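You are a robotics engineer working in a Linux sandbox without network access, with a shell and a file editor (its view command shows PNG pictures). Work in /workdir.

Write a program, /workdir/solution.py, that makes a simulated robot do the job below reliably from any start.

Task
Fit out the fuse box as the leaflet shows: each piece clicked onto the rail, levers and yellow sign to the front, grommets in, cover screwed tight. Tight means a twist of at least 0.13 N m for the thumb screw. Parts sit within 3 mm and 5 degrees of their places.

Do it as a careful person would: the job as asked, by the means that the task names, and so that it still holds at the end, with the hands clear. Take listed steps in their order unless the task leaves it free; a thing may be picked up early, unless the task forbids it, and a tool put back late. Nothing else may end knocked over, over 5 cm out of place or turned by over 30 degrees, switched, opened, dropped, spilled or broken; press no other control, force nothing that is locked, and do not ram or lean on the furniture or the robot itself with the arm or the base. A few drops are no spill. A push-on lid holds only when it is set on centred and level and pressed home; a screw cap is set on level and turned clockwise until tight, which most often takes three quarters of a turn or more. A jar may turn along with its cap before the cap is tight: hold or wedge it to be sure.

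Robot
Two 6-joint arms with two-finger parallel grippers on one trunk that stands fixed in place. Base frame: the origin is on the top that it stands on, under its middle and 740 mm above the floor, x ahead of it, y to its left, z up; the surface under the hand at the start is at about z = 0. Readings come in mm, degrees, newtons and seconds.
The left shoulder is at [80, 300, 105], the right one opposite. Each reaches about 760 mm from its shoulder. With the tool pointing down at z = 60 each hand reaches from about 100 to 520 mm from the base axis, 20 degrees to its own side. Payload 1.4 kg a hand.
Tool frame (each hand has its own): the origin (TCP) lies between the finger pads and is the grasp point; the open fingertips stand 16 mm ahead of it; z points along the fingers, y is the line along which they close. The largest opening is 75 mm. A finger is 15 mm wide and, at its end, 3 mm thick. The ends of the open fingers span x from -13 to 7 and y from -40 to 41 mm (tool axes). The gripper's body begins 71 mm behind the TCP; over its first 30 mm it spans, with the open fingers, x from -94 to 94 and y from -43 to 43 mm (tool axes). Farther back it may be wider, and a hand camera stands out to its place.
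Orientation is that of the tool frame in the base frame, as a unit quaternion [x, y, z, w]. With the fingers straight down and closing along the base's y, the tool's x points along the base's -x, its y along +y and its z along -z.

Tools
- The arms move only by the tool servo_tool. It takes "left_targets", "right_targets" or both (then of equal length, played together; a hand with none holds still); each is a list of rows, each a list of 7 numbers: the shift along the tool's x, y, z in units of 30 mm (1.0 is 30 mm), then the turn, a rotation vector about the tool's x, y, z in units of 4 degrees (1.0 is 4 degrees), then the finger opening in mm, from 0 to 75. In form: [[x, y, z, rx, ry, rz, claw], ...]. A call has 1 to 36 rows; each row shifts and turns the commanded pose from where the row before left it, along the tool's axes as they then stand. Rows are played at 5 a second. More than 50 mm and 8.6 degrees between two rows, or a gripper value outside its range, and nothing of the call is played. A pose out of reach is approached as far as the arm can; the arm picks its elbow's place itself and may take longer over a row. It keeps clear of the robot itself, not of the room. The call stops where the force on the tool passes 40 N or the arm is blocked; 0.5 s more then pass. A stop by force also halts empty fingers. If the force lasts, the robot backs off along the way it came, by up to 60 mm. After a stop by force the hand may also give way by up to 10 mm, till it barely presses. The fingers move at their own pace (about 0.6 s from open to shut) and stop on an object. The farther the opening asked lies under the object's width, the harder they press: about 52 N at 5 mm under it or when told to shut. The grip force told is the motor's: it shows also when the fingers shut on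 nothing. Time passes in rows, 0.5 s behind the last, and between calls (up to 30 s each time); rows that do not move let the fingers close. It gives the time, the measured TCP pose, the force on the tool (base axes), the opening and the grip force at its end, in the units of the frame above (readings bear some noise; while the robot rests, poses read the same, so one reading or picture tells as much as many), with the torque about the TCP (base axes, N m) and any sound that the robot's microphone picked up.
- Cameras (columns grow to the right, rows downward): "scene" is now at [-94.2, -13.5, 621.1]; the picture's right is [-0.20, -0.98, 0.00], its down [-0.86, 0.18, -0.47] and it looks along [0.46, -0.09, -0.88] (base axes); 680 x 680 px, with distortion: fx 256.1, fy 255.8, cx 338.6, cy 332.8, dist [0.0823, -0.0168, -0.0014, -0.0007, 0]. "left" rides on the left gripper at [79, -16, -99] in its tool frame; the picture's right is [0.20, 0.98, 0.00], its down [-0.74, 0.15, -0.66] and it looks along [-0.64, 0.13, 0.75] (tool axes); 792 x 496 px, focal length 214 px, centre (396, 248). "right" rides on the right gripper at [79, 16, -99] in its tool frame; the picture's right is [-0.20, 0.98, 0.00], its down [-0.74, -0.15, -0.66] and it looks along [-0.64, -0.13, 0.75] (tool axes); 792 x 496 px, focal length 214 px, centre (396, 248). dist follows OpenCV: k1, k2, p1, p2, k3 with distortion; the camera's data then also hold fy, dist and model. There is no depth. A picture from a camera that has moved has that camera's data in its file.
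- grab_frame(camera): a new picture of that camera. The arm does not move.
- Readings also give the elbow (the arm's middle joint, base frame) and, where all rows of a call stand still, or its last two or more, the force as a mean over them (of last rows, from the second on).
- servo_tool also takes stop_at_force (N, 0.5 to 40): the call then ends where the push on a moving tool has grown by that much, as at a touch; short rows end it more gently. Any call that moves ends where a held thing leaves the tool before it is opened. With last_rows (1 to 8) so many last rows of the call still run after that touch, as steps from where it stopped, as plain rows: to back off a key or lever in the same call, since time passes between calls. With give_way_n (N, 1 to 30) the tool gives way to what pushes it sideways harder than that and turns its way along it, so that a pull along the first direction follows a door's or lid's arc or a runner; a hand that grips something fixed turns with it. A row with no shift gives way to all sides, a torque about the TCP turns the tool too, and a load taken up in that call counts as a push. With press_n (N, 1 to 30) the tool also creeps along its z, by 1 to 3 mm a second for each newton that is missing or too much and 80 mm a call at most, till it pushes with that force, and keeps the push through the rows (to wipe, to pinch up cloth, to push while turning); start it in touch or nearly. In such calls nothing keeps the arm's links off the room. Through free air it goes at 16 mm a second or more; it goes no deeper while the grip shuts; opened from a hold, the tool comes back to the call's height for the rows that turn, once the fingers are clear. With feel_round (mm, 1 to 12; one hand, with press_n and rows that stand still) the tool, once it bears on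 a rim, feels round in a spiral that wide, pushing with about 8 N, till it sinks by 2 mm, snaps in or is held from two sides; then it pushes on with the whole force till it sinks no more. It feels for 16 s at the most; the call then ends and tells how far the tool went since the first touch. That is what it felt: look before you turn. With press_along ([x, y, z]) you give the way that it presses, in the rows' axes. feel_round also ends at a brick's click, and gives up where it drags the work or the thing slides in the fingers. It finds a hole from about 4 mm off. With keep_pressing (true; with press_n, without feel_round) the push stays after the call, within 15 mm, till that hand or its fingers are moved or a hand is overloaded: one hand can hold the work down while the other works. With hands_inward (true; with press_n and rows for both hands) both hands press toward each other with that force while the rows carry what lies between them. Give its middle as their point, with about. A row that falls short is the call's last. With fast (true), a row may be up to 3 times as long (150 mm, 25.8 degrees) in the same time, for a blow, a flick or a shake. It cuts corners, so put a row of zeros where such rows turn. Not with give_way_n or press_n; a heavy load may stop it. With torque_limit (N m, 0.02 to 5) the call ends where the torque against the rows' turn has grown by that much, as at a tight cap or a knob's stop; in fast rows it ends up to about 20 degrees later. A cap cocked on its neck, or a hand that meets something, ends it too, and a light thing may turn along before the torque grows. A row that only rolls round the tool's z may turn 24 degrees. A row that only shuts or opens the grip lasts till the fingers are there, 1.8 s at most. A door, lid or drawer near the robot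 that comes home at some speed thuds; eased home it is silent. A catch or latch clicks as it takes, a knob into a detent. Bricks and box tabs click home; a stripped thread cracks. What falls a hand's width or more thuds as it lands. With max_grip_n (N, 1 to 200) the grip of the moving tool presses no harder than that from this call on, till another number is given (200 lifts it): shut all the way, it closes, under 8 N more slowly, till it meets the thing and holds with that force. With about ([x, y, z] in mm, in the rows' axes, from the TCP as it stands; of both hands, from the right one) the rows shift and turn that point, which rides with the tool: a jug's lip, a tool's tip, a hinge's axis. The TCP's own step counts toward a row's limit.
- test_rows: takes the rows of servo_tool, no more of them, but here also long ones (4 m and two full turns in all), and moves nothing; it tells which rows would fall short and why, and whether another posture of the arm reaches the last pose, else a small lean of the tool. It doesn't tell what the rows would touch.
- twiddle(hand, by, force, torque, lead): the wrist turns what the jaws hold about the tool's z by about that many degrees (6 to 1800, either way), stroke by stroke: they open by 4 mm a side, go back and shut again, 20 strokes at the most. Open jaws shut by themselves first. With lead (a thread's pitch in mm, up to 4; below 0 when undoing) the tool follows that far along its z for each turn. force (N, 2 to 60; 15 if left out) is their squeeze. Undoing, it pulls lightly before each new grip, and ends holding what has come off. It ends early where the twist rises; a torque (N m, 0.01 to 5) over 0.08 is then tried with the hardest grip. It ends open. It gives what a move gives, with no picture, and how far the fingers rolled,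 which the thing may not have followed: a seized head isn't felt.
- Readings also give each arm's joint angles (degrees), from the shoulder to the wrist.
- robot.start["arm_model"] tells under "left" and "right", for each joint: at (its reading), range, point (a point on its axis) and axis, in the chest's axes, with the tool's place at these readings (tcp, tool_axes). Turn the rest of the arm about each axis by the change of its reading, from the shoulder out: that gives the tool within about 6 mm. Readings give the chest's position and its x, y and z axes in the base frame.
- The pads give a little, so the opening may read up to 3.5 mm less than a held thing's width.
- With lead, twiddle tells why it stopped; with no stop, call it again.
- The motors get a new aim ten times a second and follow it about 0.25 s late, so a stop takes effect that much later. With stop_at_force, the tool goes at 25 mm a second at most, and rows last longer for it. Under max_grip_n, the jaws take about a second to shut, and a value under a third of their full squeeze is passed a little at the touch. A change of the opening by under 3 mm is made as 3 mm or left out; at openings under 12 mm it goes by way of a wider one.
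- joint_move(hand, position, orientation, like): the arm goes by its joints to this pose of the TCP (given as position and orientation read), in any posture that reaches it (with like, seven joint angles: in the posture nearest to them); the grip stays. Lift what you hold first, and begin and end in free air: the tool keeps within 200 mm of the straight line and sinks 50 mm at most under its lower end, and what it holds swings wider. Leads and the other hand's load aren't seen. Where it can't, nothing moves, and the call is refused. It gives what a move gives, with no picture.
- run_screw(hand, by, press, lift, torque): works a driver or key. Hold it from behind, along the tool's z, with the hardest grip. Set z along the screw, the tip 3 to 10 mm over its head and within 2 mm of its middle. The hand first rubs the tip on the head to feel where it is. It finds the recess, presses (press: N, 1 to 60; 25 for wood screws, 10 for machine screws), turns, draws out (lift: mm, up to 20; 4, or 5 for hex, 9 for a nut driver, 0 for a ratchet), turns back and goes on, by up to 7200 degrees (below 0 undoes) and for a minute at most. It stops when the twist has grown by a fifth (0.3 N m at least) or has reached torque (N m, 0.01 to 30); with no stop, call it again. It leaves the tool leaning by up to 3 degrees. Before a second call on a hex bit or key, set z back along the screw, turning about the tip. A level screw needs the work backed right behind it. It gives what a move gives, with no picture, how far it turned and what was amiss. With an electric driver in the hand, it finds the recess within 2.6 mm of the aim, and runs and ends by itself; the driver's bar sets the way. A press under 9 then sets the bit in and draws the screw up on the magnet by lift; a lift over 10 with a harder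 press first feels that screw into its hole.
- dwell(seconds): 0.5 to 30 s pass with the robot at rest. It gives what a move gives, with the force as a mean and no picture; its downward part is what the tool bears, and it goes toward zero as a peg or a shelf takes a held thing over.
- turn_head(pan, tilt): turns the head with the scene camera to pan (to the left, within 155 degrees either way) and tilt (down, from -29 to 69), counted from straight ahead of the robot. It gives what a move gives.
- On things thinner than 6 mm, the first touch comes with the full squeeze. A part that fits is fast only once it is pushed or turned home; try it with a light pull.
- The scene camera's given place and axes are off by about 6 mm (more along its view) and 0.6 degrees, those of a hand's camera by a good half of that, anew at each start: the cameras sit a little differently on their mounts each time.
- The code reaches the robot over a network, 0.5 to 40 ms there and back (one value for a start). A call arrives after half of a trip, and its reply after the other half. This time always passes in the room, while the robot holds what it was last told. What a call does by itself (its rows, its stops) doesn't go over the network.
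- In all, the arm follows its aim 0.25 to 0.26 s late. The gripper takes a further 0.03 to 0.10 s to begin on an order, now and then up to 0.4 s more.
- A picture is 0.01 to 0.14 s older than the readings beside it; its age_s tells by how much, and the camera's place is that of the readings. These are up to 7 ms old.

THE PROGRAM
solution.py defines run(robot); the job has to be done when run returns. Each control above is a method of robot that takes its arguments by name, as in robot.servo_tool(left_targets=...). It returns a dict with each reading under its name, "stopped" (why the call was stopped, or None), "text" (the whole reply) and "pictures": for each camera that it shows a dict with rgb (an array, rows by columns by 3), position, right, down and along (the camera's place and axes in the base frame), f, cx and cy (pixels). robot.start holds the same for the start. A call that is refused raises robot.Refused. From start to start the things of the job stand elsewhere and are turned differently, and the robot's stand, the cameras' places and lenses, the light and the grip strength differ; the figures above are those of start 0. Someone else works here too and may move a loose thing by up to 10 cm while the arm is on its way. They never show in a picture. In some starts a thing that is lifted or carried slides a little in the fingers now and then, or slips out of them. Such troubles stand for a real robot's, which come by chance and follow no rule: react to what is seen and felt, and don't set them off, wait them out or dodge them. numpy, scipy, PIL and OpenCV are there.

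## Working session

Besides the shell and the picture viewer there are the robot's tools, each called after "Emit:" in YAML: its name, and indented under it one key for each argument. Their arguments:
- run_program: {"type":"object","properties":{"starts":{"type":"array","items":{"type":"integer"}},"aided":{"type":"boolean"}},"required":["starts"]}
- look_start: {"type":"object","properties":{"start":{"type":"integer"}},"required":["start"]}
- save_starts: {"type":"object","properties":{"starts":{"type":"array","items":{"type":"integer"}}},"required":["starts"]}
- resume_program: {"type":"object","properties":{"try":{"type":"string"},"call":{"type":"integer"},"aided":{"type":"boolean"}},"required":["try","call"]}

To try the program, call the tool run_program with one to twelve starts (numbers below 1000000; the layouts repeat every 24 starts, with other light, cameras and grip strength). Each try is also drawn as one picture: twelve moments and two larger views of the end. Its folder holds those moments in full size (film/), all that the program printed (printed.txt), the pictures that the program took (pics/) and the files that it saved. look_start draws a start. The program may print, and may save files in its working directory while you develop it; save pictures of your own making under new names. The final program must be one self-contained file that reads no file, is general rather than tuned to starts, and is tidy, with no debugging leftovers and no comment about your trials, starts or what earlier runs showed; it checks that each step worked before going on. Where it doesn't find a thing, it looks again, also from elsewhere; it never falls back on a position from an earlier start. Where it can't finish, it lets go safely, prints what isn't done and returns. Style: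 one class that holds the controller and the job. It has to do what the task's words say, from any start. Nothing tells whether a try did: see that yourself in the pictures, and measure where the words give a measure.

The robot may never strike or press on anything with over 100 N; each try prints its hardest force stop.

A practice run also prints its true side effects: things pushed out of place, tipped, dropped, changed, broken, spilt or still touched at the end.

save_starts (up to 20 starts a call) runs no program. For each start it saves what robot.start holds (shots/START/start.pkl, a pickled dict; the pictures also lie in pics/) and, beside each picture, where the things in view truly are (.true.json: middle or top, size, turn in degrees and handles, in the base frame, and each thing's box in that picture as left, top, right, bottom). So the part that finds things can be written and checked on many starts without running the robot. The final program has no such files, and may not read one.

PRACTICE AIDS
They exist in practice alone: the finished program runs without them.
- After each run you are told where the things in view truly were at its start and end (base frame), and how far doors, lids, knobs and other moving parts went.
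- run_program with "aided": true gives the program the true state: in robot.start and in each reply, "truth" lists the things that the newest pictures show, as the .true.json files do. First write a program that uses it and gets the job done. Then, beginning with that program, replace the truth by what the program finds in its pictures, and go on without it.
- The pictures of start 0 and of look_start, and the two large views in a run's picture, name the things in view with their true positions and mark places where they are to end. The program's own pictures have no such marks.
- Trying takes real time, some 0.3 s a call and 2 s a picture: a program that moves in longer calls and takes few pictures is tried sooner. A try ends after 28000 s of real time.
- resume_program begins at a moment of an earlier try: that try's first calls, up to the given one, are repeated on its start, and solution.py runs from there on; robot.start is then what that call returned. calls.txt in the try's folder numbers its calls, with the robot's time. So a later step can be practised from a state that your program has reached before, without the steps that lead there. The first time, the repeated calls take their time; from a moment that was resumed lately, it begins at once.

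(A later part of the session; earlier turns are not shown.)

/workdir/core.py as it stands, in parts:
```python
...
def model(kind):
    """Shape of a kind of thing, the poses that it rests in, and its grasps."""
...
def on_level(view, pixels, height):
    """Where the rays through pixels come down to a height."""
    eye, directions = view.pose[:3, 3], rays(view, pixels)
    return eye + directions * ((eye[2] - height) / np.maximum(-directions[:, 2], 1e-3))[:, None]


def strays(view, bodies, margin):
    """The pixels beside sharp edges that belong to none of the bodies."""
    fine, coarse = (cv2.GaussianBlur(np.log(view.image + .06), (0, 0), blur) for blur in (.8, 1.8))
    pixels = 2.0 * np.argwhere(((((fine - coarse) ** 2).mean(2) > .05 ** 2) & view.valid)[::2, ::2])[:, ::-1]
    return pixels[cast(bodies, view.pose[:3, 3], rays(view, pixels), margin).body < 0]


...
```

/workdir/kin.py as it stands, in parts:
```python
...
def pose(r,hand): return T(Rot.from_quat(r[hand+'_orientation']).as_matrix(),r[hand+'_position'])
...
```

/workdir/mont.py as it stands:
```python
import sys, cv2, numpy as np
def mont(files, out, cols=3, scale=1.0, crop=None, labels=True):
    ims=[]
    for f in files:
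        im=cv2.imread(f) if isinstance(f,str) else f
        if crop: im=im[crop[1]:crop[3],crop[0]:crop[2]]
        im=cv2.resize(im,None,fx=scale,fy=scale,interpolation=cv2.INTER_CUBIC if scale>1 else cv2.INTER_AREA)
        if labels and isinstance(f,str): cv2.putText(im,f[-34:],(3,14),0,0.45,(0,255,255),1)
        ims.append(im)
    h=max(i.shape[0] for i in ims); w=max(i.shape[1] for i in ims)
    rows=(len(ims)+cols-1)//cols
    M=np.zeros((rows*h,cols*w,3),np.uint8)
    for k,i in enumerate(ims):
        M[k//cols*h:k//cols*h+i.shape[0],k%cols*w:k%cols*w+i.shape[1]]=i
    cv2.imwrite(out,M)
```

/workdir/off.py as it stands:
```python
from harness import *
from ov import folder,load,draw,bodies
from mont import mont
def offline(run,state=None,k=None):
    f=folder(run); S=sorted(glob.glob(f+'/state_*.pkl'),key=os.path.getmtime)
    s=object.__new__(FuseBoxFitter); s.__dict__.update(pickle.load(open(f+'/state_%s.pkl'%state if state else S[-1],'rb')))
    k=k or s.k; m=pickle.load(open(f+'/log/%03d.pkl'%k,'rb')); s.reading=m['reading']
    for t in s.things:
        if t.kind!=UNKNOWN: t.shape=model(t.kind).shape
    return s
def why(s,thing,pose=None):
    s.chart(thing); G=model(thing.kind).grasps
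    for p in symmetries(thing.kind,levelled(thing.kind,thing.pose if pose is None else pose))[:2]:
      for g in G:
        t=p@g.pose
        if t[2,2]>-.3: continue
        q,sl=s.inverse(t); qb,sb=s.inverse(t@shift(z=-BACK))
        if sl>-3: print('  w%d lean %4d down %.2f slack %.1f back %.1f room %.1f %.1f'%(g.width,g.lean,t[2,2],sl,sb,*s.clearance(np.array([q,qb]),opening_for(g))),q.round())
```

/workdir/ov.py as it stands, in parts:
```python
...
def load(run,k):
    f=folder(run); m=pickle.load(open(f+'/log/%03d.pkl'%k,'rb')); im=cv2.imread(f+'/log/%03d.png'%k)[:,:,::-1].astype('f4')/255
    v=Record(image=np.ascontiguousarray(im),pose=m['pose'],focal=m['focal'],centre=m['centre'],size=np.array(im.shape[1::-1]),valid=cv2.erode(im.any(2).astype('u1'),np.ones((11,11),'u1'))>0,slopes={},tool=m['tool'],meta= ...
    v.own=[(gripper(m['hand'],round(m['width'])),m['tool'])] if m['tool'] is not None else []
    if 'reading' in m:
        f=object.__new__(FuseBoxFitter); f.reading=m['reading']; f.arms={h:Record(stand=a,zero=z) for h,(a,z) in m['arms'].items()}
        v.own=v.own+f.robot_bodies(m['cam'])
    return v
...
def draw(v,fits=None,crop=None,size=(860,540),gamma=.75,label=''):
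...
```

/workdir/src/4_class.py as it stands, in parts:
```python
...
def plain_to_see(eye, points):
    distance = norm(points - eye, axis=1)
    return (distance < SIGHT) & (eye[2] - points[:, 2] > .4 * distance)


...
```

```bash
cd /workdir && for n in 5 6 10; do echo == $n; grep -v ' box ' runs/034_start$n/log.txt | cut -c1-150 | tail -12; done; echo; grep -n -B12 -A6 'did not arrive' runs/034_start12/log.txt | cut -c1-190 | head -60
```

```text
== 5
59 t168 #26 id [169.5  19.5] 26 -> None | 
59 t168 #26 id [-51.5  87.1] 20 -> None | 
59 t168 #26 id [256.7 111.5] 15 -> None | blue 0.62/13/0.92/0.0 thum 0.46/18/0.74/0.0
61 t179 #27 see leaflet False 0.00 moved [ 0. -0. -0. -0. -0. -0.] facing 0.0 
61 t179 #27 see green lighting trip True 0.97 moved [ 0.  -0.1  1.2 -0.1  0.3  0.2] facing 36.4 TRUE [119.0, 9.0, 9.0] y-80 t90 err [-1.4  1.5  0.1]
61 t179 #27 see blue heater trip True 0.96 moved [ 0.4  0.8 -1.5 -0.1  0.  -0.3] facing 2.0 TRUE [216.0, 141.0, 9.0] y74 t90 err [-0.9  1.2  0.2]
61 t179 #27 see orange cooker trip True 0.94 moved [ 0.1 -1.7  0.8  0.2  0.1  0.3] facing 2.5 TRUE [114.0, -154.0, 9.0] y-136 t90 err [-1.4  0.7  0.1]
61 t179 #27 id [ -4.5 -82.7] 35 -> None | cabl 0.52/40/0.82/0.1
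Stopped: no free way for the arm.
Not done: cable grommet, cable grommet, red isolator, yellow trip switch, orange cooker trip, purple ring trip, blue heater trip, black shed trip, gre
61 t179 RECOVER None held False w 74.3 tool [119.6 133.  172.6]
63 t188 END cpu 81
== 6
66 t184 #30 see thumb screw True 0.57 moved [-1.8 -0.3 -0.3 -0.1  0.   0.3] facing 0.0 TRUE [220.0, -63.0, 19.0] y-90 t0 err [ 2.3  6.7 -0.3]
66 t184 #30 see thumb screw True 0.66 moved [-2.3 -0.7  0.4 -0.   0.1  0.7] facing 0.0 TRUE [220.0, -117.0, 19.0] y-90 t0 err [2.7 6.6 0.2]
66 t184 #30 see cable grommet True 0.64 moved [ 2.2  0.4 -0.3  0.1  0.1 -0.2] facing 0.0 TRUE [295.0, -101.0, 13.0] y-75 t0 err [ 4.   7.7 -0.7]
66 t184 #30 see cable grommet True 0.64 moved [ 1.9  2.7 -0.6 -0.1  0.  -0.5] facing 0.0 TRUE [396.0, -80.0, 13.0] y-121 t0 err [ 5.8  8.7 -0.7]
68 t189 #31 see leaflet True 0.64 moved [ 2.4  1.3  1.8 -0.   0.  -0.1] facing 0.0 
68 t189 #31 see thumb screw True 0.74 moved [ 1.1 -0.2  0.7  0.2  0.   0. ] facing 0.0 TRUE [220.0, -63.0, 19.0] y-90 t0 err [2.1 5.6 0.4]
68 t189 #31 see thumb screw True 0.77 moved [ 1.5 -0.2  0.1  0.1 -0.  -0. ] facing 0.0 TRUE [220.0, -117.0, 19.0] y-90 t0 err [2.5 5.1 0.3]
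68 t189 #31 see cable grommet True 0.68 moved [-3.3 -1.4  0.2  0.2 -0.1  0.2] facing 0.0 TRUE [295.0, -101.0, 13.0] y-75 t0 err [ 6.3  4.9 -0.5]
Stopped: no free way for the arm.
Not done: cable grommet, cable grommet, red isolator, yellow trip switch, orange cooker trip, purple ring trip, blue heater trip, black shed trip, gre
68 t189 RECOVER None held False w 75.1 tool [ 207.7 -110.8  147.2]
70 t197 END cpu 69
== 10
53 t170 #24 see leaflet False 0.22 moved [ 0.  0.  0. -0.  0. -0.] facing 0.0 
56 t180 #25 see leaflet False 0.46 moved [ 0.  0.  0. -0.  0. -0.] facing 0.0 TRUE [529.0, 350.0, 133.0] y-90 t0 err [-21.8  -0.2  -0.6]
56 t180 #25 see yellow trip switch True 0.95 moved [-0.2  1.7  1.8  0.4  0.2  0. ] facing 7.0 TRUE [454.0, 637.0, 18.0] y111 t90 err [-0.5  0.9 -1.9]
56 t180 #25 id [610.8 566.4] 13 -> None | 
59 t192 #26 see leaflet False 0.00 moved [ 0.  0.  0. -0.  0. -0.] facing 0.0 
59 t192 #26 see thumb screw True 0.96 moved [-1.4 -0.2  0.3 -0.  -0.   0.1] facing 0.0 TRUE [170.0, -113.0, 19.0] y-90 t0 err [ 1.  -0.  -0.1]
59 t192 #26 id [-18.8  81.6] 34 -> None | 
59 t192 #26 id [ 125.7 -384.9] 19 -> None | cabl 0.61/31/0.57/0.4
Stopped: no free way for the arm.
Not done: cable grommet, cable grommet, red isolator, yellow trip switch, orange cooker trip, purple ring trip, blue heater trip, black shed trip, gre
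59 t192 RECOVER None held False w 75.1 tool [101.4 -92.  146.2]
61 t202 END cpu 89

113-127 t273 over [-3.5 -0.7 34.7  0.1 12.9  0.4] lag [-0.1 -0.4  0.3] F [-0.5, 0.2, 0.6] w 13.0
114-128 t274 dip [-4.  -0.1 23.5  0.1 13.1 -0. ] lag [ 0.1  0.1 -0.4] F [0.6, 0.2, 0.7] w 13.0
115-129 t276 hook [-0.6  0.1 21.9  0.  12.5  0. ] lag [  3.4 -25.7   2.1] F [-4.2, 6.1, -0.5] w 13.0
116-130 t277 level [ 0.4 -0.4 19.6 -0.7  3.   0.1] lag [ -0.6 -21.5   3.4] F [2.2, 3.2, 1.2] w 13.0
117-131 t278 half [ 1.2 -0.9 12.1 -0.3 -0.1 -0.2] lag [-1.8 -8.4 -0.3] F [1.0, 1.3, 0.7] w 13.0
118-132 t280 press [ 2.1 -1.3  3.4 -0.5 -0.5  0. ] lag [ -5.    5.2 -10.4] F [0.9, -0.2, 6.7] w 13.0
119-133 t281 press [ 2.9 -1.7  3.2 -0.4 -0.7 -0.2] lag [-16.6  13.  -23.4] F [0.0, -2.2, 14.9] w 13.0
120-134 t282 press [ 3.9 -4.8 -2.3 -1.3 -1.  -0.2] lag [-30.7  23.1 -33.1] F [0.7, -5.0, 22.7] w 13.0
121-135 t284 relaxed [ 2.  -1.2  1.2 -0.5 -0.5 -0.2] lag [ 0.7  1.5 -1.2] F [-0.3, -2.9, 1.1] w 13.0
122-137 t287 CHECKPOINT s1 call 137
123-137 t287 plan red isolator left cost 15.9 lean -56 w 45 [132.  508.7   0. ] ypr[-143.4    0.     0. ] 2.4s
124-140 t298 #40 see red isolator True 0.95 moved [ 0.4 -1.3 -1.9  0.3 -0.1  0.1] facing 6.7 TRUE [55.0, 502.0, 18.0] y175 t90 err [ 7.6 -4.8  0.1]
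125:Trying again: the hand did not arrive.
126-146 t313 RECOVER red isolator held True w 44.4 tool [  3.5 452.5 498.5]
127-152 t325 #41 grip 0.51 n94 [-0.3  0.1 -0.5 -0.1  0.9  0.1] w 44.4
128-160 t334 #42 see red isolator True 0.79 moved [-0.9  0.6 -1.1 -0.4  0.2  0.6] facing 12.3 TRUE [41.0, 587.0, 35.0] y-30 t0 err [ 6.3 -3.5 -0.5]
129-160 t334 plan red isolator left cost 3.6 lean 0 w 45 final 0.1s
130-162 t338 #43 see red isolator True 0.84 moved [ 0.7 -0.1 -0.5 -0.1 -0.4 -0.3] facing 22.2 TRUE [41.0, 587.0, 35.0] y-30 t0 err [ 6.6 -3.8 -0.6]
131-172 t352 #44 grip 0.82 n206 [-2.   0.4 -0.7  0.1 -0.2 -0.1] w 44.7
```

```bash
cd /workdir && sed -n 140,150p runs/034_start12/calls.txt | cut -c1-300; ls runs/034_start12; grep -n -A400 'did not arrive' runs/034_start12/log.txt | grep -E -B4 -A3 'held up|STOP|fell|falls' | cut -c1-200 | head -50
```

```text
140 298.0 s grab_frame
141 299.8 s servo_tool
142 300.7 s servo_tool
143 302.2 s servo_tool
144 303.8 s servo_tool
145 310.0 s servo_tool
146 313.1 s servo_tool
147 316.7 s servo_tool
148 317.6 s servo_tool
149 319.4 s servo_tool
150 320.1 s joint_move
calls.txt
film
film.png
log
log.txt
pics
printed.txt
solution.py
state_s0.pkl
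state_s1.pkl
state_s2.pkl
state_s3.pkl
state_s4.pkl
state_s5.pkl
state_s6.pkl
state_s7.pkl
state_s8.pkl
state_stock.pkl
236-427 t734 plan green lighting trip left cost 30.3 lean -105 w 45 [306.9 515.    8.7] ypr[149.  90.] 1.6s
237-427 t734 plan green lighting trip left cost 17.1 lean -56 w 45 [311.4 556.9   0. ] ypr[174.   0.   0.] 1.8s
238-429 t742 #76 see green lighting trip True 0.90 moved [-0.3  0.1  1.9  0.2  0.1  0. ] facing 6.4 TRUE [388.0, 666.0, 9.0] y165 t90 err [ 4.4 -2.7 -0.5]
239-438 t757 #77 grip 0.49 n67 [ 1.3 -0.1  0.1 -0.1  1.7  0.2] w 44.4
240-Trying again: the hand is held up.
241-439 t759 RECOVER green lighting trip held True w 44.4 tool [308.  560.3  80.8]
242-441 t764 #78 grip 0.64 n109 [-1.7  0.6  2.2 -0.2 -0.   0.2] w 44.4
243-449 t772 #79 see green lighting trip True 0.87 moved [-0.3 -0.5 -1.6  0.2  0.1  0.3] facing 12.3 TRUE [308.0, 632.0, 35.0] y-166 t0 err [ 5.3 -3.8 -0. ]
```

```bash
cd /workdir && grep -B5 -A3 'STOP' runs/034_start13/log.txt | cut -c1-200 | head -44; grep -B5 -A3 'STOP' runs/034_start20/log.txt | cut -c1-200 | head -20
```

```text
567 t1000 beside [-5.3 -2.2 15.6  3.3  0.1 -0.2] lag [-0.8 -1.   3.1] F [3.4, 0.8, 1.9] w 44.0
568 t1001 against [ 2.3 -2.7 14.3  3.3 -0.9 -0.2] lag [-2.3 -6.7  2.1] F [-0.6, 1.2, -1.0] w 44.0
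569 t1003 touch [ 0.6 -2.6  2.5  3.7 -0.3 -0.1] lag [ -4.7 -10.2  -5.1] F [1.1, 1.9, 6.3] w 44.0
570 t1004 hook [ 2.   0.5  2.7  4.3 -0.7 -0. ] lag [19.6 -5.3  0.1] F [-8.1, 1.0, 2.9] w 44.0
571 t1005 level [ 0.9  0.8  2.1  1.3 -0.5  0.3] lag [10.4 -7.3 -5.4] F [-5.1, 1.9, 7.4] w 44.0
   [576] STOP stopped in row 4 (left hand): the force on the tool passed its limit at 41 N (the readings are from after the stop); the commanded pose is now the measured one
   [577] heard: pop
   [577] STOP stopped in row 7 (left hand): the force on the tool passed its limit at 44 N (the readings are from after the stop); the commanded pose is now the measured one
577 t1014 pressed [ 0.7  0.2  0.7  0.8 -1.   1.3] lag [0. 0. 0.] F [-1.3, -1.6, 5.4] w 44.0
   [578] heard: snap
578 t1015 relaxed [ 2.2  0.7  0.8  0.7 -1.   0.6] lag [ 0.2  0.5 -0.9] F [-1.9, -0.1, 5.1] w 44.0
--
581 t1020 beside [ 1.1 -8.4 10.1  1.5 -1.7  0.1] lag [3.1 2.8 7.9] F [1.7, -0.1, 0.7] w 44.0
582 t1021 against [ 2.1 -7.9 10.2  1.9 -1.3 -0. ] lag [ 1.1 -7.4  6. ] F [0.7, 3.5, 0.9] w 44.0
583 t1022 touch [ 1.5 -8.5  2.4  2.5 -0.3  0. ] lag [-0.9 -9.3 -5. ] F [-1.3, 2.5, 7.7] w 44.0
584 t1024 hook [ 1.2 -0.5  0.6  3.7 -0.4  0.1] lag [19.6 -5.5  2.1] F [-3.1, 1.6, 7.6] w 44.2
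585 t1025 level [ 0.7 -0.6  0.6  0.3 -0.2  0.5] lag [10.3 -6.8 -3.9] F [-5.5, 2.7, 6.4] w 44.2
   [590] STOP stopped in row 3 (left hand): the force on the tool passed its limit at 41 N (the readings are from after the stop); the commanded pose is now the measured one
   [591] heard: snap
   [591] STOP stopped in row 6 (left hand): the force on the tool passed its limit at 45 N (the readings are from after the stop); the commanded pose is now the measured one
591 t1034 pressed [ 0.2 -0.4 -0.7  0.2 -0.5  0.8] lag [0. 0. 0.] F [-1.5, -1.3, 4.1] w 44.0
592 t1035 relaxed [ 1.3 -0.2 -0.6  0.2 -0.6  0.6] lag [0.3 0.3 0.4] F [-3.3, 1.1, 3.3] w 44.0
594 t1038 CHECKPOINT s10 call 594
437 t799 against [-1.2 -2.6 18.3  3.3  0.3 -0.1] lag [-2.8 -8.   1.3] F [0.2, 4.0, -0.9] w 44.4
438 t800 touch [-1.5 -2.9  4.1  3.3  0.4  0.2] lag [-4.1 -7.6 -3.1] F [-2.1, 3.1, 0.8] w 44.4
439 t801 hook [-2.9  0.1  3.3  3.7  0.8  0.2] lag [19.8 -4.7  1.4] F [-6.7, 1.2, 2.6] w 44.4
440 t803 level [-0.7 -0.1  1.2  0.4 -0.2  0.1] lag [12.3 -2.  -2.6] F [-4.6, 2.5, 1.9] w 44.4
   [445] heard: snap
   [445] STOP stopped in row 4 (left hand): the force on the tool passed its limit at 41 N (the readings are from after the stop); the commanded pose is now the measured one
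445 t809 pressed [-0.9 -0.4 -0.5 -0.2 -0.1  0.1] lag [0. 0. 0.] F [-1.0, -1.3, 3.2] w 44.4
446 t811 relaxed [-1.4 -0.  -0.5 -0.2  0.2 -0. ] lag [-0.2 -1.1  0.4] F [-2.2, 0.8, 2.9] w 44.4
448 t814 CHECKPOINT s5 call 448
```

```bash
cd /workdir && python - <<'E'
import re,glob
for n in (2,3,4,7,12,13,20):
    L=open('runs/034_start%d/log.txt'%n).read().split('\n'); out=[]; lv=None
    for i,l in enumerate(L):
        m=re.match(r'(\d+) t\d+ (level|pressed) \[(.*?)\]',l)
        if m and m[2]=='level': lv=int(m[1]); off=m[3].split()
        if m and m[2]=='pressed': out.append('%d(%s,%s)'%(int(m[1])-lv,off[0],off[2]))
    print(n,' '.join(out))
E
sed -n '/CHECKPOINT s9/,/CHECKPOINT s10/p' runs/034_start13/log.txt | grep -E 'grip|box|plan' | cut -c1-160; grep -h -E 'heard' runs/034_start*/log.txt | sed 's/.*heard/heard/' | sort | uniq -c
```

```text
2 2(-2.5,1.1) 3(-2.4,2.) 2(1.1,1.2) 2(0.3,1.6) 2(-0.2,1.8) 1(1.3,1.3)
3 3(-1.,1.1) 3(2.4,0.9) 2(1.2,1.) 1(0.9,1.1) 2(1.5,0.8) 2(1.4,1.3) 2(1.2,1.) 2(0.5,1.4) 0(0.7,8.1) 0(0.4,8.2) 0(-0.4,7.4) 0(0.,7.8) 2(0.4,1.3)
4 
7 3(-0.9,1.8) 2(-1.5,1.6) 2(-1.3,1.4) 2(-1.,2.1) 2(-1.,1.7) 1(-0.2,2.3) 2(-1.5,1.8) 2(-1.3,1.7) 3(-0.8,1.3)
12 2(-2.,1.3) 3(0.9,1.4) 3(0.3,2.2) 2(-0.1,1.5) 2(-1.3,1.2) 3(0.4,1.9) 2(-0.5,2.)
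13 3(-0.7,1.5) 3(2.6,1.2) 3(3.4,1.5) 2(2.7,0.7) 3(1.5,1.2) 2(3.3,1.) 2(3.2,0.7) 1(2.3,1.) 6(0.9,2.1) 6(0.7,0.6)
20 2(-1.2,0.8) 2(-1.6,0.9) 3(-1.6,2.1) 0(-2.4,5.5) 5(-0.7,1.2) 3(-1.8,1.1) 3(-0.9,1.8) 2(-1.8,1.1)
513 t926 plan blanking piece left cost 32.4 lean -54 w 44.0 [118.6 702.5   8.7] ypr[-36.  90.] 1.6s
525 t943 #91 grip 0.65 n81 [ 0.3  0.2 -1.5  0.   0.3 -0.1] w 43.4
533 t951 plan blanking piece left cost 16.1 lean -56 w 45 [111.7 706.5   0. ] ypr[121.5   0.    0. ] 1.4s
545 t973 #94 grip 0.66 n99 [ 2.1  0.4 -0.4 -0.  -1.4 -0.1] w 44.0
553 t981 plan blanking piece left cost 3.9 lean -24 w 45 final 0.0s
566 t997 #97 grip 0.56 n67 [ 2.3  0.3 -1.  -0.1  0.3  0.1] w 44.0
566 t997 #97 box 1.00 n135 [ 0.6 -0.1  0.2 -0.   0.  -0.1]
580 t1017 #98 grip 0.63 n78 [ 0.3  0.1  0.2 -0.1 -0.7  0.1] w 44.0
580 t1017 #98 box 0.99 n134 [ 0.7 -0.   0.3 -0.1 -0.  -0.2]
      1 heard: pop
     48 heard: snap
```

```bash
cd /workdir && python - <<'E'
import pickle
for k in (97,98,101):
    m=pickle.load(open('runs/034_start13/log/%03d.pkl'%k,'rb'))
    print(k,[(t['name'][:4],*map(int,t['centre']),int(t['yaw']),t['tilt']) for t in m['truth'] if t['name'] not in('leaflet','thumb screw','fuse box cover','cable grommet')])
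E
python ov.py 34:13 97,98 250,60,560,300 nofit
```

```text
97 [('isol', 285, 269, 55, -90, 0), ('ring', 285, 350, 55, -90, 0), ('heat', 285, 368, 55, -90, 0), ('shed', 285, 386, 55, -90, 0), ('ligh', 285, 404, 55, -90, 0), ('ligh', 285, 422, 55, -90, 0), ('blan', 286, 449, 71, -90, 0)]
98 [('isol', 285, 269, 55, -90, 0), ('cook', 285, 332, 55, -90, 0), ('ring', 285, 350, 55, -90, 0), ('heat', 285, 368, 55, -90, 0), ('shed', 285, 386, 55, -90, 0), ('ligh', 285, 404, 55, -90, 0), ('ligh', 285, 422, 55, -90, 0), ('blan', 282, 440, 65, -90, 2)]
101 [('isol', 285, 269, 55, -90, 0), ('ring', 285, 350, 55, -90, 0), ('shed', 285, 386, 55, -90, 0), ('ligh', 285, 404, 55, -90, 0), ('ligh', 285, 422, 55, -90, 0)]
```

View /workdir/v/a.png

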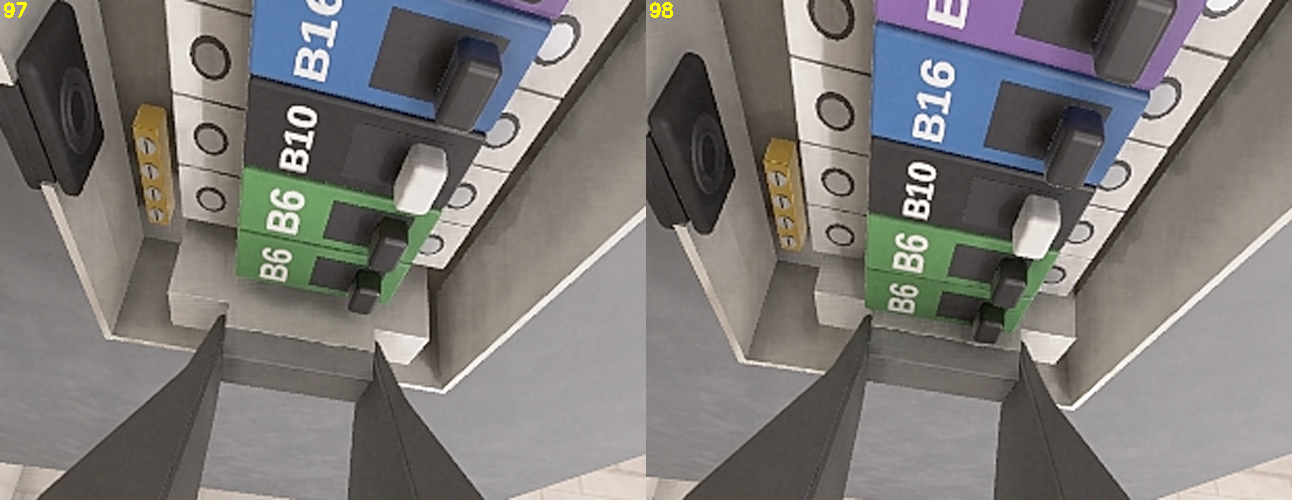

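```bash
cd /workdir && cat > t_stray.py <<'E'
from off import *
ims=[]
for a in sys.argv[1:]:
    run,k=a.rsplit(':',1); v=load(run,int(k)); B=v.own+[(model(k).shape,p) for k,p,_ in v.meta['things']]
    px=strays(v,B,5); P=on_level(v,px,10); ok=plain_to_see(v.pose[:3,3],P)
    im=draw(v,fits=[],size=(792,496))
    for p in px[ok]: cv2.circle(im,tuple(p.astype(int).tolist()),1,(0,0,255),-1)
    ims.append(im)
mont(ims,'v/a.png',2)
E
python t_stray.py 34:5:26 34:10:26
```

```text
(no output)
```

View /workdir/v/a.png

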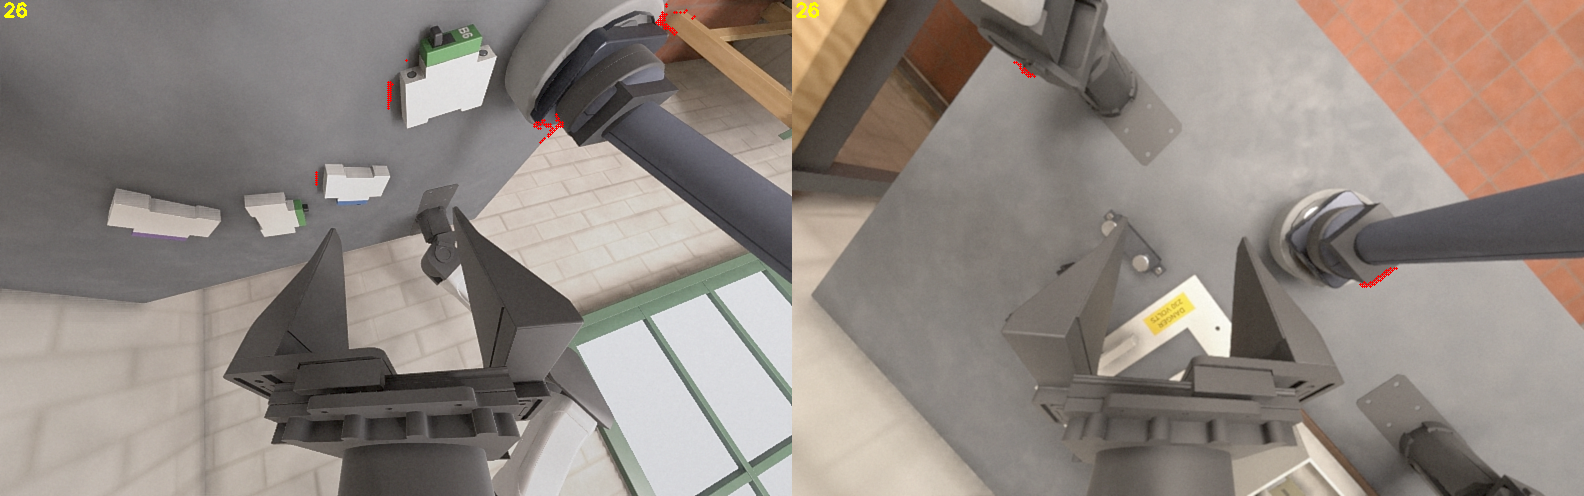

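```bash
cd /workdir && for n in 2 3 4 7 12 13 20; do echo "$n: $(grep -E 'missing' runs/034_start$n/log.txt | cut -c1-90) unk=$(grep -c 'map unknown' runs/034_start$n/log.txt) $(grep -E 'map leaflet' runs/034_start$n/log.txt | cut -c14-50) views=$(grep -B400 'CHECKPOINT stock' runs/034_start$n/log.txt | grep -o '#[0-9]*' | tail -1)"; done; grep -E 'map (unk|screw h|thumb)' runs/034_start4/log.txt | cut -c1-80; grep -B400 'CHECKPOINT stock' runs/034_start4/log.txt | grep -E ' id .*None' | cut -c1-150 | tail -14; for n in 5 6 10; do grep -E 'see leaflet' runs/034_start$n/log.txt | grep TRUE | cut -c1-140 | tail -2; done
```

```text
2:   missing set() bench 0.9999999999999998 [ 710 1100   90  400] 1 unk=0   err [10.1  7.9 -0.6] [-87.5   0.1   views=#35
3:   missing set() bench 2.0 [ 715 1105  100  395] 1 unk=0   err [-6.2 23.   0.7] [-88.3  -0.1   views=#35
4:   missing {'green lighting trip'} bench 0.9999999999999998 [ 715 1120   90  405] 1 unk=5   err [10.7 10.3 -1. ] [-88.9  -0.2   views=#35
7:   missing set() bench 0.0 [ 710 1100  100  400] 1 unk=0   err [ 0.8  5.7 -0.3] [-88.    0.1   views=#35
12:   missing set() bench 0.0 [ 655 1040  140  445] 2 unk=0   err [ 9.4 -2.7  0.2] [-90.    0.2   views=#34
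13:   missing set() bench 0.0 [ 700 1095  105  395] 1 unk=0   err [-1.  -0.2  0.7] [-90.4   0.1   views=#35
20:   missing set() bench 89.0 [1065  110  385  690] 2 unk=0   err [-4.3  0.2 -0.4] [-89.6  -0.    views=#35
  map screw holder [231.4 -84.4   6.7]
  map thumb sc err [12.7  6.1 -0.6] [90.  0. -0.] | y-90 t0 f0.0
  map thumb sc err [12.5  6.3 -0.6] [89.5  0.  -0.1] | y-90 t0 f0.0
  map unknown [  85.6 1111.7   18. ]
  map unknown [121.9 752.2  18. ]
  map unknown [ 115.6 1112.2   18. ]
  map unknown [ 146.1 1082.7   18. ]
  map unknown [392.9 697.   18. ]
63 t194 #28 id [ 296.8 1087.4] 51 -> None | 
63 t194 #28 id [ 222.2 1087.2] 45 -> None | 
63 t194 #28 id [ 134.2 1086.8] 37 -> None | 
63 t194 #28 id [  79.9 1086.7] 15 -> None | 
65 t202 #29 id [ 367.9 1094.5] 41 -> None | 
65 t202 #29 id [168.4 784.3] 29 -> None | purp 0.95/53/0.29/0.0
67 t208 #30 id [ 181.9 1082.7] 59 -> None | 
67 t208 #30 id [175.7 780. ] 32 -> None | purp 0.91/63/0.00/0.0
69 t216 #31 id [  96.8 1093.9] 22 -> None | 
69 t216 #31 id [  20.9 1092.9] 19 -> None | 
69 t216 #31 id [ -48.5 1092.5] 16 -> None | thum 0.44/33/0.42/0.2
73 t231 #33 id [ 443.  1093.1] 17 -> None | 
77 t238 #35 id [ 101.2 1089.8] 57 -> None | 
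77 t238 #35 id [ 291.8 1089.9] 20 -> None | purp 0.44/52/-0.06/0.8
45 t105 #20 see leaflet True 0.97 moved [-1.1 -3.4  0.2 -0.2 -0.4 -2. ] facing 0.0 TRUE [568.0, -314.0, 133.0] y-92 t0 err [-0.9  1.6 -1.2]
57 t158 #25 see leaflet True 0.65 moved [ 1.  -0.4 -1.1 -0.2 -0.3  0.8] facing 0.0 TRUE [568.0, -314.0, 133.0] y-92 t0 err [ 0.5  1.1 -0.5]
47 t122 #21 see leaflet True 0.87 moved [-0.1  2.1 -1.1 -0.2 -0.5 -0.3] facing 0.0 TRUE [579.0, 415.0, 133.0] y-90 t0 err [-2.7  8.3 -1.7]
49 t131 #22 see leaflet True 0.69 moved [-1.1 -0.8  0.7 -0.1  0.3  0.9] facing 0.0 TRUE [579.0, 415.0, 133.0] y-90 t0 err [-3.2  8.7 -1. ]
49 t150 #22 see leaflet False 0.00 moved [ 0.  0.  0. -0.  0. -0.] facing 0.0 TRUE [529.0, 350.0, 133.0] y-90 t0 err [-21.4   1.6  -0.2]
56 t180 #25 see leaflet False 0.46 moved [ 0.  0.  0. -0.  0. -0.] facing 0.0 TRUE [529.0, 350.0, 133.0] y-90 t0 err [-21.8  -0.2  -0.6]
```

```bash
cd /workdir && grep -E 'map (gre|red|yel|ora|pur|blu|bla)' runs/034_start4/log.txt | cut -c1-90; python t_stray.py 34:4:29 34:4:30; grep -E '^[0-9]+ t[0-9]+ #(1[6-9]|2[0-9]|30) .*(green|id \[ *1[0-9][0-9]\.[0-9]* +7)' runs/034_start4/log.txt | cut -c1-170
```

```text
  map black sh err [ 6.2  6.5 -0.3] [-151.1   90. ] | y-151 t90 f9.0
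  map purple r err [269.4 -58.8  -0.8] [-58.3  90. ] | y-165 t90 f0.0
  map orange c err [ 2.2  6.6 -1.4] [-3. 90.] | y-3 t90 f1.7
  map blanking err [ 7.2  5.5 -0.4] [17.2 -0.3 -0.1] | y17 t0 f0.0
  map yellow t err [5.7 5.5 1.7] [73.4 90. ] | y74 t90 f0.6
  map blue hea err [ 8.   7.4 -1. ] [74.4 -0.   0.1] | y74 t0 f8.9
  map green li err [ 7.8  7.2 -0.5] [24.5 90. ] | y25 t90 f0.2
  map red isol err [6.6 6.7 0.1] [-36.  90.] | y-35 t90 f1.2
  map purple r err [7.8 5.  0.2] [-165.1   90. ] | y-165 t90 f0.3
43 t85 #19 id [159.8 746.2] 142 -> purple ring trip | purp 0.97/243/0.83/0.9
43 t85 #19 id [171.8 751. ] 20 -> None | 
52 t141 #23 id [404.  488.5] 199 -> green lighting trip | gree 0.90/188/0.80/1.0
57 t164 #25 id [116.5 730.2] 307 -> purple ring trip | purp 0.97/172/0.85/1.0
57 t164 #25 id [165.9 770.3] 31 -> None | 
61 t184 #27 id [106.6 748.7] 402 -> purple ring trip | purp 0.92/230/0.93/1.0
65 t202 #29 id [168.4 784.3] 29 -> None | purp 0.95/53/0.29/0.0
67 t208 #30 id [164.1 754.9] 249 -> purple ring trip | purp 0.95/218/0.69/0.9
67 t208 #30 id [175.7 780. ] 32 -> None | purp 0.91/63/0.00/0.0
```

View /workdir/v/a.png

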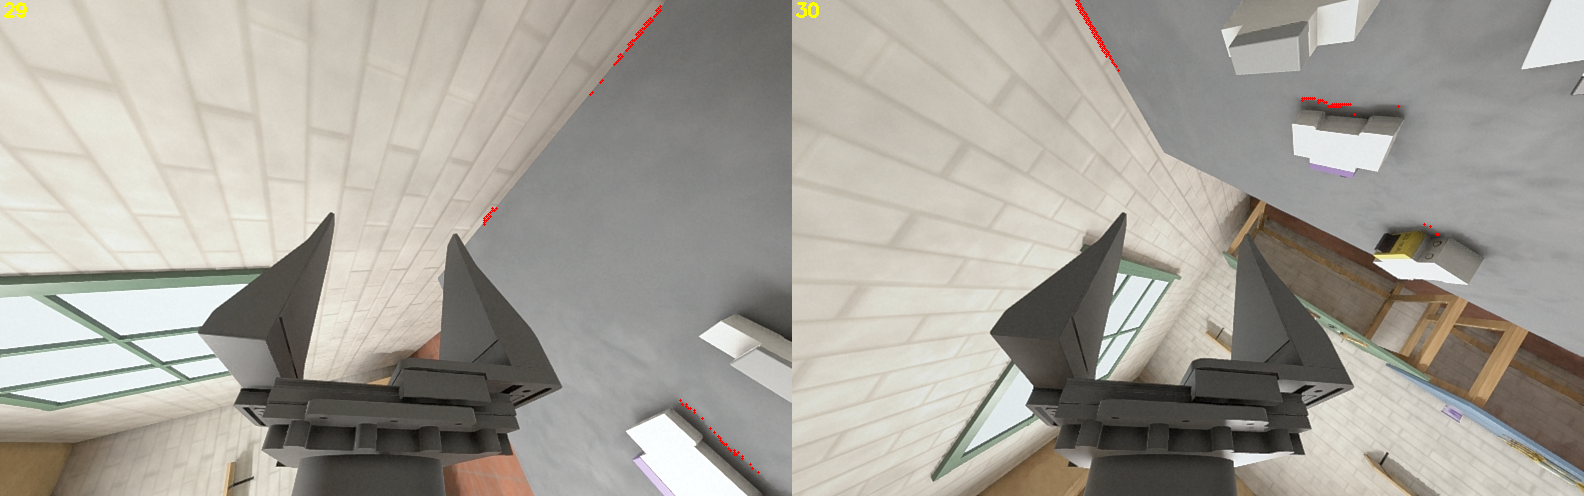

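```bash
cd /workdir && grep -h -B3 -A2 'slipped out' runs/034_start{2,3}/log.txt | cut -c1-210; grep -n -B14 -A3 'green lighting trip' runs/034_start12/log.txt | grep -A30 '#79' | tail -22 | cut -c1-170
```

```text
188 t410 plan yellow trip switch left cost 3.4 lean 0 w 45 final 0.0s
190 t413 #48 see yellow trip switch True 0.79 moved [-1.1 -0.7 -0.4  0.2  0.3 -0. ] facing 43.2 TRUE [139.0, 612.0, 35.0] y179 t0 err [ 8.9  6.9 -0.6]
   [196] STOP stopped in row 6 (left hand): the held thing left the tool; the commanded pose is now the measured one
Trying again: the yellow trip switch slipped out.
196 t421 RECOVER yellow trip switch held False w 6.4 tool [156.4 621.8  85.4]
197 t421   truth [([140.0, 601.0, 35.0], 179.0, 0)]
--
225 t476 plan orange cooker trip left cost 29.8 lean -105 w 45 [ 83.8 666.3   8.7] ypr[-174.4   90. ] 2.0s
227 t483 #53 see orange cooker trip True 0.99 moved [-0.2 -2.4 -0.4  0.3  0.3  0. ] facing 3.9 TRUE [65.0, 717.0, 9.0] y69 t90 err [ 7.2  6.6 -0.4]
   [235] STOP stopped in row 10 (left hand): the held thing left the tool; the commanded pose is now the measured one
Trying again: the orange cooker trip slipped out.
235 t493 RECOVER orange cooker trip held False w 0.0 tool [ 66.4 694.7  43. ]
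236 t493   truth [([66.0, 680.0, 9.0], 104.0, 90)]
--
241 t501 plan orange cooker trip left cost 29.5 lean -90 w 45 [ 93.9 630.3   8.7] ypr[-169.3   90. ] 1.7s
243 t508 #56 see orange cooker trip True 0.99 moved [ 0.2  0.5 -0.8 -0.1  0.   0.1] facing 2.6 TRUE [66.0, 680.0, 9.0] y104 t90 err [ 8.5  6.2 -0.1]
   [250] STOP stopped in row 5 (left hand): the held thing left the tool; the commanded pose is now the measured one
Trying again: the orange cooker trip slipped out.
250 t516 RECOVER orange cooker trip held False w 0.0 tool [ 70.5 704.4  39.5]
251 t516   truth [([65.0, 683.0, 9.0], 102.0, 90)]
252-464 t796 touch [-1.4 -4.4  3.5  3.3  0.   0.1] lag [-2.7 -9.  -3.1] F [2.6, 1.9, 5.4] w 44.4
253-465 t797 hook [-1.2 -1.4  2.3  3.2 -0.1 -0.1] lag [20.8 -4.8  2.1] F [-5.6, -0.6, 0.4] w 44.4
254-466 t798 level [-0.5 -1.   2.   0.1 -0.4 -0.1] lag [12.4 -4.  -2.7] F [-3.4, 1.6, 5.6] w 44.4
255-   [468] heard: snap
256-468 t801 pressed [-1.4 -2.2 -1.4 -0.4 -0.3  0. ] lag [-21.2  -9.1 -21.9] F [-2.6, 0.2, 20.9] w 44.4
257-469 t802 relaxed [-1.1 -0.4  0.8  0.2 -0.1 -0. ] lag [ 0.7 -1.3 -0.7] F [-2.0, -0.2, -0.8] w 44.4
258-471 t806 CHECKPOINT s8 call 471
259:471 t806 plan green lighting trip left cost 30.1 lean -105 w 45 [294.3 508.2   8.7] ypr[149.4  90. ] 1.9s
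260:473 t811 #82 see green lighting trip True 0.98 moved [ 0.  -1.8  0.1  0.2 -0.1 -0.1] facing 2.0 TRUE [369.0, 433.0, 9.0] y-13 t90 err [ 5.7 -2.9 -0.4]
261-483 t828 #83 grip 0.83 n180 [-1.1  0.2 -0.5  0.  -0.1 -0.4] w 44.4
262:491 t838 #84 see green lighting trip False 0.24 moved [-0.  0. -0. -0. -0.  0.] facing 2.0 TRUE [259.0, 531.0, 18.0] y177 t105 err [ 4.1 -3.7  5.9]
263:Trying again: the green lighting trip did not stay as it was set down.
264:491 t838 RECOVER green lighting trip held False w 64.4 tool [257.  530.   66.7]
265-492 t838   truth [([259.0, 531.0, 18.0], 177.0, 105), ([235.0, 354.0, 55.0], -90.0, 0)]
266-495 t844 #86 see leaflet True 1.00 moved [-0.8 -1.1 -1.1 -0.1 -0.2 -0.1] facing 0.0 TRUE [529.0, 350.0, 133.0] y-90 t0 err [ 8.7 -1.6 -0.9]
267-495 t844 #86 see blanking piece False 0.11 moved [ 0. -0. -0. -0. -0. -0.] facing 0.0 TRUE [315.0, 532.0, 9.0] y-175 t90 err [56.7 19.8 -0.1]
--
354-536 t1025 #105 id [425.9 470.2] 17 -> None | purp 0.45/36/0.83/0.5 thum 0.65/20/0.85/0.8
355-538 t1038 #106 see leaflet True 0.66 moved [ 4.3 -3.8  0.1 -0.1 -0.4 -0.7] facing 0.0 TRUE [529.0, 350.0, 133.0] y-90 t0 err [ 8.8 -5.  -0.4]
356-538 t1038 #106 id [359.1 513.6] 20 -> None | purp 0.92/46/0.66/0.0
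357-540 t1045 #107 see leaflet True 0.98 moved [-3.8 -2.9 -0.3 -0.2  0.4 -0.3] facing 0.0 TRUE [529.0, 350.0, 133.0] y-90 t0 err [ 6.3 -2.2 -0.6]
358-540 t1045 #107 see blanking piece True 0.81 moved [-0.3  0.4 -0.6  0.   0.3 -0.1] facing 0.0 TRUE [315.0, 532.0, 9.0] y-175 t90 err [ 5.2 -3.5 -0.5]
```

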